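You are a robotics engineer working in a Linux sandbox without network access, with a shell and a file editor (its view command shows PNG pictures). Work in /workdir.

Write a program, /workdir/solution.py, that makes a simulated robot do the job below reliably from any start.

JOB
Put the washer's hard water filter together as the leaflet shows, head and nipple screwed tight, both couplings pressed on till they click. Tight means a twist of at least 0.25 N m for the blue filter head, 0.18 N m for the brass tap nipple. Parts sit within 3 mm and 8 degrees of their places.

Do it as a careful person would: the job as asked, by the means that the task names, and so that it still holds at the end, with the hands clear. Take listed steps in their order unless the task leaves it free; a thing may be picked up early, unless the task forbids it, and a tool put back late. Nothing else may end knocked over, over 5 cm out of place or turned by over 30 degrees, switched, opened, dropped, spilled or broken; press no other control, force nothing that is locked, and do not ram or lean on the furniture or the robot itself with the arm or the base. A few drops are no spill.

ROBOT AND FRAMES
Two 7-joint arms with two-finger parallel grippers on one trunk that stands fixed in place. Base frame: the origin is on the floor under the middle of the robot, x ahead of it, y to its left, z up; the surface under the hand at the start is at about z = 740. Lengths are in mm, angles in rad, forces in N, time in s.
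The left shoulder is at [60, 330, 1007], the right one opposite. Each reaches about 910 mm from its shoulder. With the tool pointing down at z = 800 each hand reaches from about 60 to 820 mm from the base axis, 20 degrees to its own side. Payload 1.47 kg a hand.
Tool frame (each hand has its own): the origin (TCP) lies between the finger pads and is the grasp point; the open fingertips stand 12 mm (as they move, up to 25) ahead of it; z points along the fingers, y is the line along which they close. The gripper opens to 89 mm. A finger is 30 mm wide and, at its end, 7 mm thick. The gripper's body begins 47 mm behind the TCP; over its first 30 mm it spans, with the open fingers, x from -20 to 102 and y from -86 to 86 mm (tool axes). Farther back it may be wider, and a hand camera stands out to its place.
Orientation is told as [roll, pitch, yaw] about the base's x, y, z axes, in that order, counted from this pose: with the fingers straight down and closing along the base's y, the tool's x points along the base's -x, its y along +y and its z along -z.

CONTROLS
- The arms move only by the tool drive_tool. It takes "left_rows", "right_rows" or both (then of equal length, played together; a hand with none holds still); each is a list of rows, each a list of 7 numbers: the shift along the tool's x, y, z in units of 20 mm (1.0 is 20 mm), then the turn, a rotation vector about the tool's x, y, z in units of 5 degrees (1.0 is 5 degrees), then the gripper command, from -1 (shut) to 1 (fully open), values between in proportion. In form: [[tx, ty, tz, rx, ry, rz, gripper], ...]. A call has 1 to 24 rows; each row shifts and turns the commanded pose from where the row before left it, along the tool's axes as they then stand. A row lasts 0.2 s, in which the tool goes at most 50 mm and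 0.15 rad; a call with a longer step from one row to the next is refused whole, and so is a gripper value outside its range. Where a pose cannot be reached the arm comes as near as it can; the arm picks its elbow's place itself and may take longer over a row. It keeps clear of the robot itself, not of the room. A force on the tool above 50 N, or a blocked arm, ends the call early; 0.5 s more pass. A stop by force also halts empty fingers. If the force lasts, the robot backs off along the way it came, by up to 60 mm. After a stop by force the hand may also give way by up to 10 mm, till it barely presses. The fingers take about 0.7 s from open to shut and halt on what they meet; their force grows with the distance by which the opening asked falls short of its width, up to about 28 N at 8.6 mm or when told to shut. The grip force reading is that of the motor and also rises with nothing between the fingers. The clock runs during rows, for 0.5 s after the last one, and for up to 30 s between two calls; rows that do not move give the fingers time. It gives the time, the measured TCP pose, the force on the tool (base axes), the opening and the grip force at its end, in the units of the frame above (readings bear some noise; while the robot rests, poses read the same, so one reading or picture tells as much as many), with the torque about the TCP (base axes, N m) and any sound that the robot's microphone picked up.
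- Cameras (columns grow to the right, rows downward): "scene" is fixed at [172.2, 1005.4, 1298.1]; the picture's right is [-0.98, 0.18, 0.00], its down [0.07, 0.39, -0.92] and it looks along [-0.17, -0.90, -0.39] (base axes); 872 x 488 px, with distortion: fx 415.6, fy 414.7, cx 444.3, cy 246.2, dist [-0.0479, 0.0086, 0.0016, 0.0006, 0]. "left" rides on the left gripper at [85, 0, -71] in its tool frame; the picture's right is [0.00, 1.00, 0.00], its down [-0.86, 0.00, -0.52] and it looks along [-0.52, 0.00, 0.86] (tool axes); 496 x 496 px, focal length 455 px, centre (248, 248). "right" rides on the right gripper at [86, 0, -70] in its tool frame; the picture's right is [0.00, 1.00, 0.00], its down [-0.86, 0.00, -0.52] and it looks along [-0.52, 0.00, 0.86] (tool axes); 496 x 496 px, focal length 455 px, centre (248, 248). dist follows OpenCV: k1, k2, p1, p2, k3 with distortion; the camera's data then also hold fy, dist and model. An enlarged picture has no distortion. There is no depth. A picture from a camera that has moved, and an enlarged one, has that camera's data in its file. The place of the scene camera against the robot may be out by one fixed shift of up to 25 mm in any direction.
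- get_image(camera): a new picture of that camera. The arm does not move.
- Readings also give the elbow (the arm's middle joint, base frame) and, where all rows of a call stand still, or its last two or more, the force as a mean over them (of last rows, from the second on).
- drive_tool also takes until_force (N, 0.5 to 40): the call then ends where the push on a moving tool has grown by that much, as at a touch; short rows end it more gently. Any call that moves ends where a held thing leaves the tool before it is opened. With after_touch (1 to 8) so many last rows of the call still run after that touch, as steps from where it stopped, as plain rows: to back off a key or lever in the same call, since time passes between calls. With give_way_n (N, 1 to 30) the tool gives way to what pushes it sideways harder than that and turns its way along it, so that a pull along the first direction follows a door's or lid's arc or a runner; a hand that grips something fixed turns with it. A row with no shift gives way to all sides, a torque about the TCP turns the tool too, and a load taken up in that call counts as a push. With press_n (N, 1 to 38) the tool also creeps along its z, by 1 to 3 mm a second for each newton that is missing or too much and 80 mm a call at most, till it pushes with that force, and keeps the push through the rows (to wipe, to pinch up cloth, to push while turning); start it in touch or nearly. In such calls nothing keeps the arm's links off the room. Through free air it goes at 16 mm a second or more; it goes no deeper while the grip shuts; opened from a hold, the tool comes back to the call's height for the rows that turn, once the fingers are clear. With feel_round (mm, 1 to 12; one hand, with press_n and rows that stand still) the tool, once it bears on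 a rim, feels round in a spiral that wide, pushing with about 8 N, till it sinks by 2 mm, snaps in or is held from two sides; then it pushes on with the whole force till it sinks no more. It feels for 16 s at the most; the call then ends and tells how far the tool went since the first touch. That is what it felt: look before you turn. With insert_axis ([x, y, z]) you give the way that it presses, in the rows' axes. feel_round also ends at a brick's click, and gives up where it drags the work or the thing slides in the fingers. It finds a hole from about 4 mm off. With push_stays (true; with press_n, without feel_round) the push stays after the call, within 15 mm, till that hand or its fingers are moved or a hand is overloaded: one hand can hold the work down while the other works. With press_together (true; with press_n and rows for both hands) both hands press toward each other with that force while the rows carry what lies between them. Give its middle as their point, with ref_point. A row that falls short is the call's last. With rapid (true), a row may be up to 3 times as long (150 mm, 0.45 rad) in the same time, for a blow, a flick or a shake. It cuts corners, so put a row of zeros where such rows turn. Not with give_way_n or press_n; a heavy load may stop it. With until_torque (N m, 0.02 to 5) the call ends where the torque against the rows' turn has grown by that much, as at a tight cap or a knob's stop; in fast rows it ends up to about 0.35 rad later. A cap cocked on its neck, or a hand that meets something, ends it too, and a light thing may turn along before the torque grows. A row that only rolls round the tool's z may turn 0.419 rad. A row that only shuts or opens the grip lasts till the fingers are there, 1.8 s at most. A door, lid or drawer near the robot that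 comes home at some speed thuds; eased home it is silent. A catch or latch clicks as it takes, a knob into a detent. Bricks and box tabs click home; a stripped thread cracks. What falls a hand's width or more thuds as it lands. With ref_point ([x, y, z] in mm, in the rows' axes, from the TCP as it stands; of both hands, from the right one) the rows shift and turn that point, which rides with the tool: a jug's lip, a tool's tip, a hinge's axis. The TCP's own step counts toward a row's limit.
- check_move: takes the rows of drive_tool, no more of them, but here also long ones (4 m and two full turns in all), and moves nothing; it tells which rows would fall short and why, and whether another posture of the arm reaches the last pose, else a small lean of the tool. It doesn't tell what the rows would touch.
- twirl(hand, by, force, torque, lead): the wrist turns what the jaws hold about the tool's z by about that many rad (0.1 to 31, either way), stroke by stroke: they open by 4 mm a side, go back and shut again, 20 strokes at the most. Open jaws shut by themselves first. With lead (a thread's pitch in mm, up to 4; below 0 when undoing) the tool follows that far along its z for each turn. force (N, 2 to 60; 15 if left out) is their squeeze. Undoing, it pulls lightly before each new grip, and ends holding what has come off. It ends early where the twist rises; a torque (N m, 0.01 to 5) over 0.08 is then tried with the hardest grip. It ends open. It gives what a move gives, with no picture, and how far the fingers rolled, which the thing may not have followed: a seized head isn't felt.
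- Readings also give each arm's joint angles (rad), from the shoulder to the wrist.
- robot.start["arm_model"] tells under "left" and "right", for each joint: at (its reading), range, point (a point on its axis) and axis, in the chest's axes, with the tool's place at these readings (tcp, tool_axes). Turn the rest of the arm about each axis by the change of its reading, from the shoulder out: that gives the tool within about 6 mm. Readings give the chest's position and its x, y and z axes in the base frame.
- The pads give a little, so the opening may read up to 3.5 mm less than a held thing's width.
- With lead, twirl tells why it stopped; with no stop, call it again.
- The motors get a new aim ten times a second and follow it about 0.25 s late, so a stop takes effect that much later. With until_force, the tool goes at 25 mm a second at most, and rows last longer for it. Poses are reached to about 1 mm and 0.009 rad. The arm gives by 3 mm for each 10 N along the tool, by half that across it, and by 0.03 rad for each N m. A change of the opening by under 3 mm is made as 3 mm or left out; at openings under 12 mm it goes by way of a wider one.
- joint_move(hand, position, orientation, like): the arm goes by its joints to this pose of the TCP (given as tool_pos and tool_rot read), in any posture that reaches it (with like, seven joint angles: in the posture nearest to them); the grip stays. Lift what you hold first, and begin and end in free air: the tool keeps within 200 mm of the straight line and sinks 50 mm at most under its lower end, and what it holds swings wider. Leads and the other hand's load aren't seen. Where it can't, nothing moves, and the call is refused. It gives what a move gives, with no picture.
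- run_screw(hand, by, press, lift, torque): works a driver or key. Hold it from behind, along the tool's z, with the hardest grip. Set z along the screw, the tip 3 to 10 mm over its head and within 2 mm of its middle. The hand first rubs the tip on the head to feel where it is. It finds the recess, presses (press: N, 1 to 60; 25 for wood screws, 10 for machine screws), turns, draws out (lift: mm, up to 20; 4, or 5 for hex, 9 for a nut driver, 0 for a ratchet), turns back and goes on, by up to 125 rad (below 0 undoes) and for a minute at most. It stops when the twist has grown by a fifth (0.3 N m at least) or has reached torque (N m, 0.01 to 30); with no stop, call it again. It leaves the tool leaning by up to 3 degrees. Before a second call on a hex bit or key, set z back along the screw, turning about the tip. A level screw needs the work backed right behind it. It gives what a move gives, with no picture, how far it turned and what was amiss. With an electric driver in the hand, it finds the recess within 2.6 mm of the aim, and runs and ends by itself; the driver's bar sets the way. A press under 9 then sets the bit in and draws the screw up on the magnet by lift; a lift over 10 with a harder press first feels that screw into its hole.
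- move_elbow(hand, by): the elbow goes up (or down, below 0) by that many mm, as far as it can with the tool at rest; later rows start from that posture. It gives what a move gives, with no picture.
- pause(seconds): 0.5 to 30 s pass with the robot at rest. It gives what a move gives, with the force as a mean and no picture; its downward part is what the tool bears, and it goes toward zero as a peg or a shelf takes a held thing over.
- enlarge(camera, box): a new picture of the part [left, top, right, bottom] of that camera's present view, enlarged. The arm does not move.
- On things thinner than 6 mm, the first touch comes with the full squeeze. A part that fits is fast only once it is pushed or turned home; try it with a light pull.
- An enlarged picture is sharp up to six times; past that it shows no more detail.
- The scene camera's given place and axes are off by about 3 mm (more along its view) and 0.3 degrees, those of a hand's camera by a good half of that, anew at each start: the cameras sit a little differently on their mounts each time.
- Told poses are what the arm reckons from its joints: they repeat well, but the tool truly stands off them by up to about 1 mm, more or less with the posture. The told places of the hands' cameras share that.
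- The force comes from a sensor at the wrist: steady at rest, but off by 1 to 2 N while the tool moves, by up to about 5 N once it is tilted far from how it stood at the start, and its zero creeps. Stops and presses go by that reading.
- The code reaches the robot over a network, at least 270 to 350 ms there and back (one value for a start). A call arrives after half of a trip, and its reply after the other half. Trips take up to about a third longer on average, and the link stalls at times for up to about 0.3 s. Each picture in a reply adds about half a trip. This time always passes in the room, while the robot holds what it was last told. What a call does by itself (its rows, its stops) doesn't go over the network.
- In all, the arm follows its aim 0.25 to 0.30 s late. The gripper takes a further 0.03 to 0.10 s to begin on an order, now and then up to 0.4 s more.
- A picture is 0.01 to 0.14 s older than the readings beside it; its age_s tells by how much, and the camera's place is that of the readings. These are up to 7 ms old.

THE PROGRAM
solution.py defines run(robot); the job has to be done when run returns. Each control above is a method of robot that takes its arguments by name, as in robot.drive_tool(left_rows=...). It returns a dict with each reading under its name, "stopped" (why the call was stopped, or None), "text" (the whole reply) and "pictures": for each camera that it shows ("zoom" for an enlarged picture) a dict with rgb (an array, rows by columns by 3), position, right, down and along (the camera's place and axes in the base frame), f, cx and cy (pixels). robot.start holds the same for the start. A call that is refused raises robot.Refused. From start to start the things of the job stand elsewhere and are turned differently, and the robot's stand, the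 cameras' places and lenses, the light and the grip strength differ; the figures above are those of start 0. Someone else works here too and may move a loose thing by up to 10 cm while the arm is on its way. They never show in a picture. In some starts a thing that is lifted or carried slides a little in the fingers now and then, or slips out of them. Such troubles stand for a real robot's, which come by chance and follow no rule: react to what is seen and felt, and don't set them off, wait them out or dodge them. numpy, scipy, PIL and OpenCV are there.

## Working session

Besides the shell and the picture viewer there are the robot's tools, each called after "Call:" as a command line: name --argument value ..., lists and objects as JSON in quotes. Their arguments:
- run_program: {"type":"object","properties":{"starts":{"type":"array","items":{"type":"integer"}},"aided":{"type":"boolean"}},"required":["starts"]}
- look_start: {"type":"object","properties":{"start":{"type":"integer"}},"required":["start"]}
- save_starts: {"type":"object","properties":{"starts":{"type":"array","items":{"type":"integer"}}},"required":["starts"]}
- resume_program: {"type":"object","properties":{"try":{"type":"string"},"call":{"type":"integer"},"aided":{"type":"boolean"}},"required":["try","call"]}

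Start 0 reads:
clock: 0.0
left_tool_pos: [462.7, -1.2, 1007.1]
left_tool_rot: [0.0, -0.002, -0.002]
left_wrist_force: [0.0, 0.0, 0.0]
left_wrist_torque: [0.0, 0.0, 0.0]
left_opening: 88.9
left_gripper_force: 0.0
left_joint angles: [0.501, 0.154, 0.202, 1.744, -0.033, 1.246, -2.431]
left_elbow: [139.1, 275.0, 1289.0]
right_tool_pos: [265.1, -379.5, 1070.9]
right_tool_rot: [0.0, 0.0, 0.0]
right_wrist_force: [0.0, 0.0, 0.0]
right_wrist_torque: [0.0, 0.0, 0.0]
right_opening: 88.9
right_gripper_force: 0.1
right_joint angles: [-1.049, -1.077, 0.408, 2.429, 0.363, 1.74, 2.358]
right_elbow: [-39.0, -116.0, 1188.1]
chest position: [0.1, -0.1, 1007.1]
chest axes: [[1.0, 0.0, 0.0], [0.0, 1.0, 0.0], [0.0, 0.0, 1.0]]
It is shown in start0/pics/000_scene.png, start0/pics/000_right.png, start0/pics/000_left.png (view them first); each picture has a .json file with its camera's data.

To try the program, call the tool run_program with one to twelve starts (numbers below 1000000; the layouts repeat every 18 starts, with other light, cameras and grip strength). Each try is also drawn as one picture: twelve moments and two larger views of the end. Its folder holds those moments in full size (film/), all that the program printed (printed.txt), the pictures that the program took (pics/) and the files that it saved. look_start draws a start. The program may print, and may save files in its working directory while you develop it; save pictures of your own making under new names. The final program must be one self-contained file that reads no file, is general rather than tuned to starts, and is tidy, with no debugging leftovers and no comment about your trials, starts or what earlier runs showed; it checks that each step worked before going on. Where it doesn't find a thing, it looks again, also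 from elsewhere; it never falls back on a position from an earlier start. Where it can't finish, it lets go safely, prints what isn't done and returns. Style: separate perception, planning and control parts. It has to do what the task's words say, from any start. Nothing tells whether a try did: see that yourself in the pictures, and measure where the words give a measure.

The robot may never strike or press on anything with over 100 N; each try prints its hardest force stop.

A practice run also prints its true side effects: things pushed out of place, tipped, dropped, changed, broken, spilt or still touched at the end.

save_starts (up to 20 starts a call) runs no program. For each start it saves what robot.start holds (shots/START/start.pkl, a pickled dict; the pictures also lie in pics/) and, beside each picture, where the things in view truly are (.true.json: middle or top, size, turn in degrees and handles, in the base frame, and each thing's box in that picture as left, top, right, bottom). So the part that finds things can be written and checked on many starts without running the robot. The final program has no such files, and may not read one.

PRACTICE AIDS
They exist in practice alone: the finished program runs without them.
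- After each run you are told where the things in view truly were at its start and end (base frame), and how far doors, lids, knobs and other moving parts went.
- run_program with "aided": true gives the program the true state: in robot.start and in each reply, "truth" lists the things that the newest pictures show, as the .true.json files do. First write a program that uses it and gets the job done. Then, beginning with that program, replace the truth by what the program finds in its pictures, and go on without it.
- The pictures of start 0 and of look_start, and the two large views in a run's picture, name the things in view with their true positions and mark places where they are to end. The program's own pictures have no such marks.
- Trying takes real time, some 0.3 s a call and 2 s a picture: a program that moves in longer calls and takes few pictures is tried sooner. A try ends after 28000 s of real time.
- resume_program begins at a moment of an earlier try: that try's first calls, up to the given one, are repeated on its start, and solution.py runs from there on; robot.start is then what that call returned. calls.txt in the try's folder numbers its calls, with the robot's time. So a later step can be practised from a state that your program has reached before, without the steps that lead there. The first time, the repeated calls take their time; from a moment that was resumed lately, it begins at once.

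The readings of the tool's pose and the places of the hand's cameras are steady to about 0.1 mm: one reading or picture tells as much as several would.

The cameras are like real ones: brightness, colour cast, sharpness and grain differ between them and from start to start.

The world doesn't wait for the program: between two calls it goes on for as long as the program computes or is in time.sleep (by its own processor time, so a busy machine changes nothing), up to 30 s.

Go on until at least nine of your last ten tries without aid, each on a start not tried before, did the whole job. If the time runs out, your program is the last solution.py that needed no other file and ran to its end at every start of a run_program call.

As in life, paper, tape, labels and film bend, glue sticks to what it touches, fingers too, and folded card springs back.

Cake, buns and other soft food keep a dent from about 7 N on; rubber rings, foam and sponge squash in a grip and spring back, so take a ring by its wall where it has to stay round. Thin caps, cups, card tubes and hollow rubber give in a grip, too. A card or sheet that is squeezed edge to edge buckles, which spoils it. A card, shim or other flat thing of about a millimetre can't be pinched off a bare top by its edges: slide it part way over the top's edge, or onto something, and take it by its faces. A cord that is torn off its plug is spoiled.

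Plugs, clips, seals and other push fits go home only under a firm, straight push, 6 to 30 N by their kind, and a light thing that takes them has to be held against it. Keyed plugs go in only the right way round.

```bash
cd /workdir; ls -laR . | head -50; cat start0/pics/*.json; nproc; free -g; python3 -V
```

```text
.:
total 16
drwxr-xr-x  4 agent agent 4096 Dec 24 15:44 .
drwxr-xr-x 22 root  root  4096 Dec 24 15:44 ..
drwxr-xr-x  2 agent agent 4096 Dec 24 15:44 pics
drwxr-xr-x  3 agent agent 4096 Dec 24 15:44 start0

./pics:
total 8
drwxr-xr-x 2 agent agent 4096 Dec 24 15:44 .
drwxr-xr-x 4 agent agent 4096 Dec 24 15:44 ..

./start0:
total 12
drwxr-xr-x 3 agent agent 4096 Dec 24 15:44 .
drwxr-xr-x 4 agent agent 4096 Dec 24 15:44 ..
drwxr-xr-x 2 agent agent 4096 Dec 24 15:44 pics

./start0/pics:
total 1216
drwxr-xr-x 2 agent agent   4096 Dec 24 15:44 .
drwxr-xr-x 3 agent agent   4096 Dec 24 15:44 ..
-rw-r--r-- 1 agent agent    192 Jan  1  1970 000_left.json
-rw-r--r-- 1 agent agent 331143 Jan  1  1970 000_left.png
-rw-r--r-- 1 agent agent    195 Jan  1  1970 000_right.json
-rw-r--r-- 1 agent agent 287506 Jan  1  1970 000_right.png
-rw-r--r-- 1 agent agent    275 Jan  1  1970 000_scene.json
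-rw-r--r-- 1 agent agent 601459 Jan  1  1970 000_scene.png
{"position": [378.3, 0.2, 1076.9], "right": [0.0027, 1.0, 0.0001], "down": [0.8553, -0.0023, 0.5182], "along": [0.5182, -0.0013, -0.8553], "f": 455.4, "cx": 248.0, "cy": 248.0, "age_s": 0.046}{"position": [179.0, -379.4, 1140.5], "right": [0.0007, 1.0, 0.0001], "down": [0.8555, -0.0007, 0.5178], "along": [0.5178, -0.0004, -0.8555], "f": 455.4, "cx": 248.0, "cy": 248.0, "age_s": 0.046}{"position": [172.2, 1005.4, 1298.1], "right": [-0.9835, 0.1809, 0.0], "down": [0.0714, 0.3883, -0.9188], "along": [-0.1662, -0.9036, -0.3948], "f": 415.6, "cx": 444.3, "cy": 246.2, "fy": 414.7, "dist": [-0.0479, 0.0086, 0.0016, 0.0006, 0], "model": "radial", "age_s": 0.022}2
               total        used        free      shared  buff/cache   available
Mem:               3           0           3           0           0           3
Swap:              0           0           0
Python 3.13.15
```

View /workdir/start0/pics/000_scene.png

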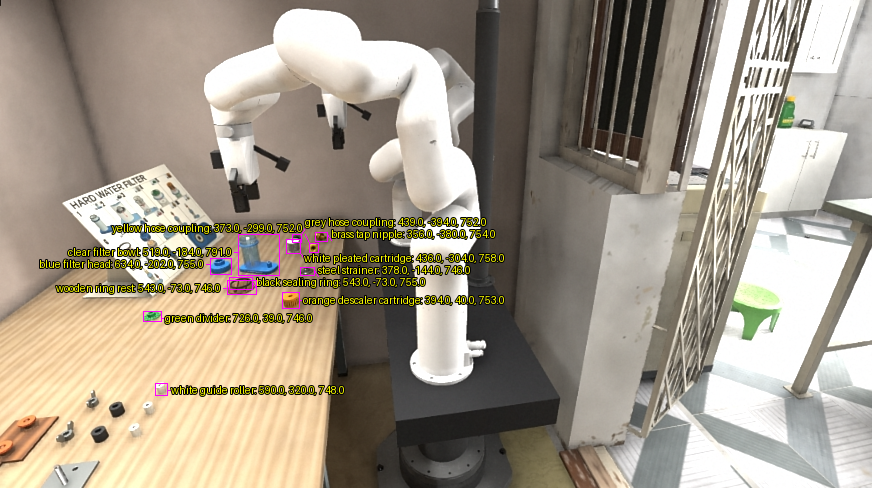

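View /workdir/start0/pics/000_left.png

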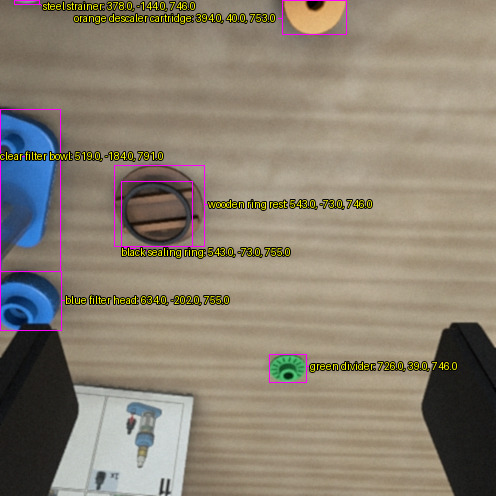

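View /workdir/start0/pics/000_right.png

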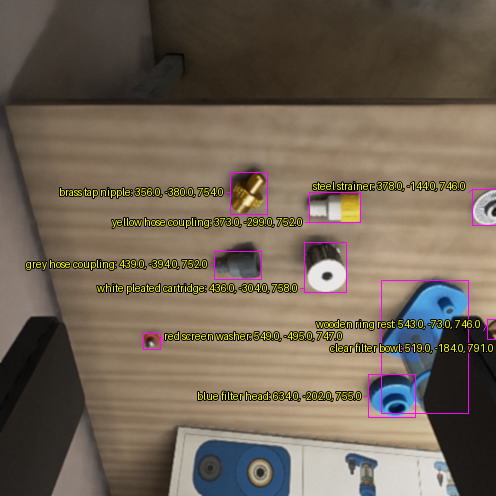

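Call:
save_starts --starts '[0,1,2,3,4,5,6,7,8,9,10,11,12,13,14,15,16,17]'

```text
shots/0: start.pkl, pics/000_scene.true.json, pics/000_right.true.json, pics/000_left.true.json
shots/1: start.pkl, pics/000_scene.true.json, pics/000_right.true.json, pics/000_left.true.json
shots/2: start.pkl, pics/000_scene.true.json, pics/000_right.true.json, pics/000_left.true.json
shots/3: start.pkl, pics/000_scene.true.json, pics/000_right.true.json, pics/000_left.true.json
shots/4: start.pkl, pics/000_scene.true.json, pics/000_right.true.json, pics/000_left.true.json
shots/5: start.pkl, pics/000_scene.true.json, pics/000_right.true.json, pics/000_left.true.json
shots/6: start.pkl, pics/000_scene.true.json, pics/000_right.true.json, pics/000_left.true.json
shots/7: start.pkl, pics/000_scene.true.json, pics/000_right.true.json, pics/000_left.true.json
shots/8: start.pkl, pics/000_scene.true.json, pics/000_right.true.json, pics/000_left.true.json
shots/9: start.pkl, pics/000_scene.true.json, pics/000_right.true.json, pics/000_left.true.json
shots/10: start.pkl, pics/000_scene.true.json, pics/000_right.true.json, pics/000_left.true.json
shots/11: start.pkl, pics/000_scene.true.json, pics/000_right.true.json, pics/000_left.true.json
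shots/12: start.pkl, pics/000_scene.true.json, pics/000_right.true.json, pics/000_left.true.json
shots/13: start.pkl, pics/000_scene.true.json, pics/000_right.true.json, pics/000_left.true.json
shots/14: start.pkl, pics/000_scene.true.json, pics/000_right.true.json, pics/000_left.true.json
shots/15: start.pkl, pics/000_scene.true.json, pics/000_right.true.json, pics/000_left.true.json
shots/16: start.pkl, pics/000_scene.true.json, pics/000_right.true.json, pics/000_left.true.json
shots/17: start.pkl, pics/000_scene.true.json, pics/000_right.true.json, pics/000_left.true.json
```

```bash
cd /workdir; ls shots/0 shots/0/pics; cat shots/0/pics/000_scene.true.json; echo; cat shots/0/pics/000_right.true.json; echo; python3 -c "
import pickle
d=pickle.load(open('shots/0/start.pkl','rb'))
for k,v in d.items():
    if k=='pictures':
        for c,p in v.items(): print(c,{a:(b.shape if hasattr(b,'shape') and b.ndim>1 else b) for a,b in p.items()})
    else: print(k,repr(v))
"
```

```text
shots/0:
pics
start.pkl

shots/0/pics:
000_left.json
000_left.png
000_left.true.json
000_right.json
000_right.png
000_right.true.json
000_scene.json
000_scene.png
000_scene.true.json
{"time_s": 0.0, "things": [{"name": "clear filter bowl", "centre": [519.0, -184.0, 791.0], "size": [108.0, 58.0, 102.0], "yaw": 158.0, "tilt": 0, "foot_top_z": [740.0, 842.0], "box": [238, 234, 279, 275]}, {"name": "steel strainer", "centre": [378.0, -144.0, 746.0], "size": [38.0, 38.0, 12.0], "yaw": 96.0, "tilt": 0, "foot_top_z": [740.0, 752.0], "box": [300, 267, 314, 275]}, {"name": "white pleated cartridge", "centre": [436.0, -304.0, 758.0], "size": [37.0, 37.0, 36.0], "yaw": -18.0, "tilt": 0, "foot_top_z": [740.0, 776.0], "box": [286, 239, 300, 253]}, {"name": "green divider", "centre": [726.0, 39.0, 746.0], "size":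 [38.0, 38.0, 12.0], "yaw": 151.0, "tilt": 0, "foot_top_z": [740.0, 752.0], "box": [143, 311, 161, 321]}, {"name": "orange descaler cartridge", "centre": [394.0, 40.0, 753.0], "size": [37.0, 37.0, 26.0], "yaw": -152.0, "tilt": 0, "foot_top_z": [740.0, 766.0], "box": [282, 292, 299, 308]}, {"name": "black sealing ring", "centre": [543.0, -73.0, 755.0], "size": [55.0, 55.0, 5.0], "yaw": -83.0, "tilt": 0, "foot_top_z": [753.0, 758.0], "box": [229, 277, 252, 289]}, {"name": "red screen washer", "centre": [549.0, -495.0, 747.0], "size": [20.0, 20.0, 14.0], "yaw": 160.0, "tilt": 0, "foot_top_z": [740.0, 754.0]}, {"name": "blue filter head", "centre": [634.0, -202.0, 755.0], "size": [55.0, 55.0, 31.0], "yaw": -14.0, "tilt": 0, "foot_top_z": [740.0, 771.0], "box": [210, 258, 231, 274]}, {"name": "brass tap nipple", "centre": [356.0, -380.0, 754.0], "size": [28.0, 28.0, 38.0], "yaw": 145.0, "tilt": 92, "foot_top_z": [739.0, 768.0], "box": [315, 232, 327, 241]}, {"name": "yellow hose coupling", "centre": [373.0, -299.0, 752.0], "size": [27.0, 27.0, 46.0], "yaw": -140.0, "tilt": 100, "foot_top_z": [731.0, 772.0], "box": [309, 243, 318, 252]}, {"name": "grey hose coupling", "centre": [439.0, -394.0, 752.0], "size": [27.0, 27.0, 46.0], "yaw": -134.0, "tilt": 100, "foot_top_z": [731.0, 772.0], "box": [292, 234, 301, 242]}, {"name": "wooden ring rest", "centre": [543.0, -73.0, 746.0], "size": [72.0, 72.0, 13.0], "yaw": -83.0, "tilt": 0, "foot_top_z": [740.0, 753.0], "box": [227, 280, 256, 294]}, {"name": "white guide roller", "centre": [590.0, 320.0, 748.0], "size": [14.0, 14.0, 17.0], "yaw": -90.0, "tilt": 0, "foot_top_z": [740.0, 757.0], "box": [155, 383, 167, 395]}]}
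{"time_s": 0.0, "things": [{"name": "clear filter bowl", "centre": [519.0, -184.0, 791.0], "size": [108.0, 58.0, 102.0], "yaw": 158.0, "tilt": 0, "foot_top_z": [740.0, 842.0], "box": [381, 280, 468, 413]}, {"name": "steel strainer", "centre": [378.0, -144.0, 746.0], "size": [38.0, 38.0, 12.0], "yaw": 96.0, "tilt": 0, "foot_top_z": [740.0, 752.0], "box": [472, 189, 496, 225]}, {"name": "white pleated cartridge", "centre": [436.0, -304.0, 758.0], "size": [37.0, 37.0, 36.0], "yaw": -18.0, "tilt": 0, "foot_top_z": [740.0, 776.0], "box": [304, 242, 346, 292]}, {"name": "green divider", "centre": [726.0, 39.0, 746.0], "size": [38.0, 38.0, 12.0], "yaw": 151.0, "tilt": 0, "foot_top_z": [740.0, 752.0]}, {"name": "orange descaler cartridge", "centre": [394.0, 40.0, 753.0], "size": [37.0, 37.0, 26.0], "yaw": -152.0, "tilt": 0, "foot_top_z": [740.0, 766.0]}, {"name": "black sealing ring", "centre": [543.0, -73.0, 755.0], "size": [55.0, 55.0, 5.0], "yaw": -83.0, "tilt": 0, "foot_top_z": [753.0, 758.0]}, {"name": "red screen washer", "centre": [549.0, -495.0, 747.0], "size": [20.0, 20.0, 14.0], "yaw": 160.0, "tilt": 0, "foot_top_z": [740.0, 754.0], "box": [143, 333, 160, 349]}, {"name": "blue filter head", "centre": [634.0, -202.0, 755.0], "size": [55.0, 55.0, 31.0], "yaw": -14.0, "tilt": 0, "foot_top_z": [740.0, 771.0], "box": [368, 374, 415, 417]}, {"name": "brass tap nipple", "centre": [356.0, -380.0, 754.0], "size": [28.0, 28.0, 38.0], "yaw": 145.0, "tilt": 92, "foot_top_z": [739.0, 768.0], "box": [230, 172, 267, 214]}, {"name": "yellow hose coupling", "centre": [373.0, -299.0, 752.0], "size": [27.0, 27.0, 46.0], "yaw": -140.0, "tilt": 100, "foot_top_z": [731.0, 772.0], "box": [309, 192, 360, 222]}, {"name": "grey hose coupling", "centre": [439.0, -394.0, 752.0], "size": [27.0, 27.0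, 46.0], "yaw": -134.0, "tilt": 100, "foot_top_z": [731.0, 772.0], "box": [214, 251, 261, 279]}, {"name": "wooden ring rest", "centre": [543.0, -73.0, 746.0], "size": [72.0, 72.0, 13.0], "yaw": -83.0, "tilt": 0, "foot_top_z": [740.0, 753.0], "box": [487, 319, 496, 339]}, {"name": "white guide roller", "centre": [590.0, 320.0, 748.0], "size": [14.0, 14.0, 17.0], "yaw": -90.0, "tilt": 0, "foot_top_z": [740.0, 757.0]}]}
stopped None
text 'clock: 0.0\nleft_tool_pos: [462.7, -1.2, 1007.1]\nleft_tool_rot: [0.0, -0.002, -0.002]\nleft_wrist_force: [0.0, 0.0, 0.0]\nleft_wrist_torque: [0.0, 0.0, 0.0]\nleft_opening: 88.9\nleft_gripper_force: 0.0\nleft_joint angles: [0.501, 0.154, 0.202, 1.744, -0.033, 1.246, -2.431]\nleft_elbow: [139.1, 275.0, 1289.0]\nright_tool_pos: [265.1, -379.5, 1070.9]\nright_tool_rot: [0.0, 0.0, 0.0]\nright_wrist_force: [0.0, 0.0, 0.0]\nright_wrist_torque: [0.0, 0.0, 0.0]\nright_opening: 88.9\nright_gripper_force: 0.1\nright_joint angles: [-1.049, -1.077, 0.408, 2.429, 0.363, 1.74, 2.358]\nright_elbow: [-39.0, -116.0, 1188.1]\nchest position: [0.1, -0.1, 1007.1]\nchest axes: [[1.0, 0.0, 0.0], [0.0, 1.0, 0.0], [0.0, 0.0, 1.0]]'
clock 0.0
left_tool_pos [462.7, -1.2, 1007.1]
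left_tool_rot [0.0, -0.002, -0.002]
left_wrist_force [0.0, 0.0, 0.0]
left_wrist_torque [0.0, 0.0, 0.0]
left_opening 88.9
left_gripper_force 0.0
left_joint angles [0.501, 0.154, 0.202, 1.744, -0.033, 1.246, -2.431]
left_elbow [139.1, 275.0, 1289.0]
right_tool_pos [265.1, -379.5, 1070.9]
right_tool_rot [0.0, 0.0, 0.0]
right_wrist_force [0.0, 0.0, 0.0]
right_wrist_torque [0.0, 0.0, 0.0]
right_opening 88.9
right_gripper_force 0.1
right_joint angles [-1.049, -1.077, 0.408, 2.429, 0.363, 1.74, 2.358]
right_elbow [-39.0, -116.0, 1188.1]
chest position [0.1, -0.1, 1007.1]
chest axes [[1.0, 0.0, 0.0], [0.0, 1.0, 0.0], [0.0, 0.0, 1.0]]
scene {'position': array([ 172.2, 1005.4, 1298.1]), 'right': array([-0.9835,  0.1809,  0.    ]), 'down': array([ 0.0714,  0.3883, -0.9188]), 'along': array([-0.1662, -0.9036, -0.3948]), 'f': 415.6, 'cx': 444.3, 'cy': 246.2, 'fy': 414.7, 'dist': array([-0.0479,  0.0086,  0.0016,  0.0006,  0.    ]), 'model': 'radial', 'age_s': 0.022, 'rgb': (488, 872, 3)}
right {'position': array([ 179. , -379.4, 1140.5]), 'right': array([7.e-04, 1.e+00, 1.e-04]), 'down': array([ 8.555e-01, -7.000e-04,  5.178e-01]), 'along': array([ 5.178e-01, -4.000e-04, -8.555e-01]), 'f': 455.4, 'cx': 248.0, 'cy': 248.0, 'age_s': 0.046, 'rgb': (496, 496, 3)}
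left {'position': array([3.7830e+02, 2.0000e-01, 1.0769e+03]), 'right': array([2.7e-03, 1.0e+00, 1.0e-04]), 'down': array([ 0.8553, -0.0023,  0.5182]), 'along': array([ 0.5182, -0.0013, -0.8553]), 'f': 455.4, 'cx': 248.0, 'cy': 248.0, 'age_s': 0.046, 'rgb': (496, 496, 3)}
arm_model {'left': {'at': [0.50161, 0.15324, 0.20246, 1.74341, -0.03299, 1.24686, -2.43159], 'range': [[-3.05433, 3.05433], [-2.02458, 2.05949], [-3.05433, 3.05433], [-0.05236, 3.15905], [-3.05433, 3.05433], [-1.65806, 3.10669], [-3.05433, 3.05433]], 'point': [[60.0, 330.0, 0.0], [60.0, 330.0, 0.0], [99.2, 308.5, 289.6], [138.7, 274.8, 281.7], [404.8, 48.4, 246.6], [404.8, 48.4, 246.6], [462.5, -1.3, 149.7]], 'axis': [[0.0, 0.0, -1.0], [0.4808, 0.8768, 0.0], [-0.1338, 0.0734, -0.9883], [0.6452, 0.7634, -0.0307], [-0.718, 0.6196, 0.3171], [0.6535, 0.7569, 0.0006], [-0.0014, 0.0004, 1.0]], 'slides': [False, False, False, False, False, False, False], 'tcp': [462.7, -1.3, -0.1], 'tool_axes': [[-1.0, 0.0022, -0.0014], [0.0022, 1.0, -0.0004], [0.0014, -0.0004, -1.0]]}, 'right': {'at': [-1.04929, -1.07617, 0.40841, 2.42985, 0.3632, 1.73922, 2.35864], 'range': [[-3.05433, 3.05433], [-2.02458, 2.05949], [-3.05433, 3.05433], [-0.05236, 3.15905], [-3.05433, 3.05433], [-1.65806, 3.10669], [-3.05433, 3.05433]], 'point': [[60.0, -330.0, 0.0], [60.0, -330.0, 0.0], [-68.5, -106.4, 139.1], [-39.0, -115.8, 181.5], [211.1, -325.9, 310.5], [211.1, -325.9, 310.5], [265.0, -379.5, 213.6]], 'axis': [[0.0, 0.0, 1.0], [0.8671, 0.4982, 0.0], [-0.4385, 0.7632, 0.4747], [0.7018, 0.6207, -0.3496], [0.6987, -0.6954, 0.1682], [0.7053, 0.7089, 0.0006], [0.0008, 0.0001, -1.0]], 'slides': [False, False, False, False, False, False, False], 'tcp': [265.1, -379.5, 63.8], 'tool_axes': [[-1.0, 0.0, -0.0008], [0.0, 1.0, 0.0001], [0.0008, 0.0001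, -1.0]]}}
```

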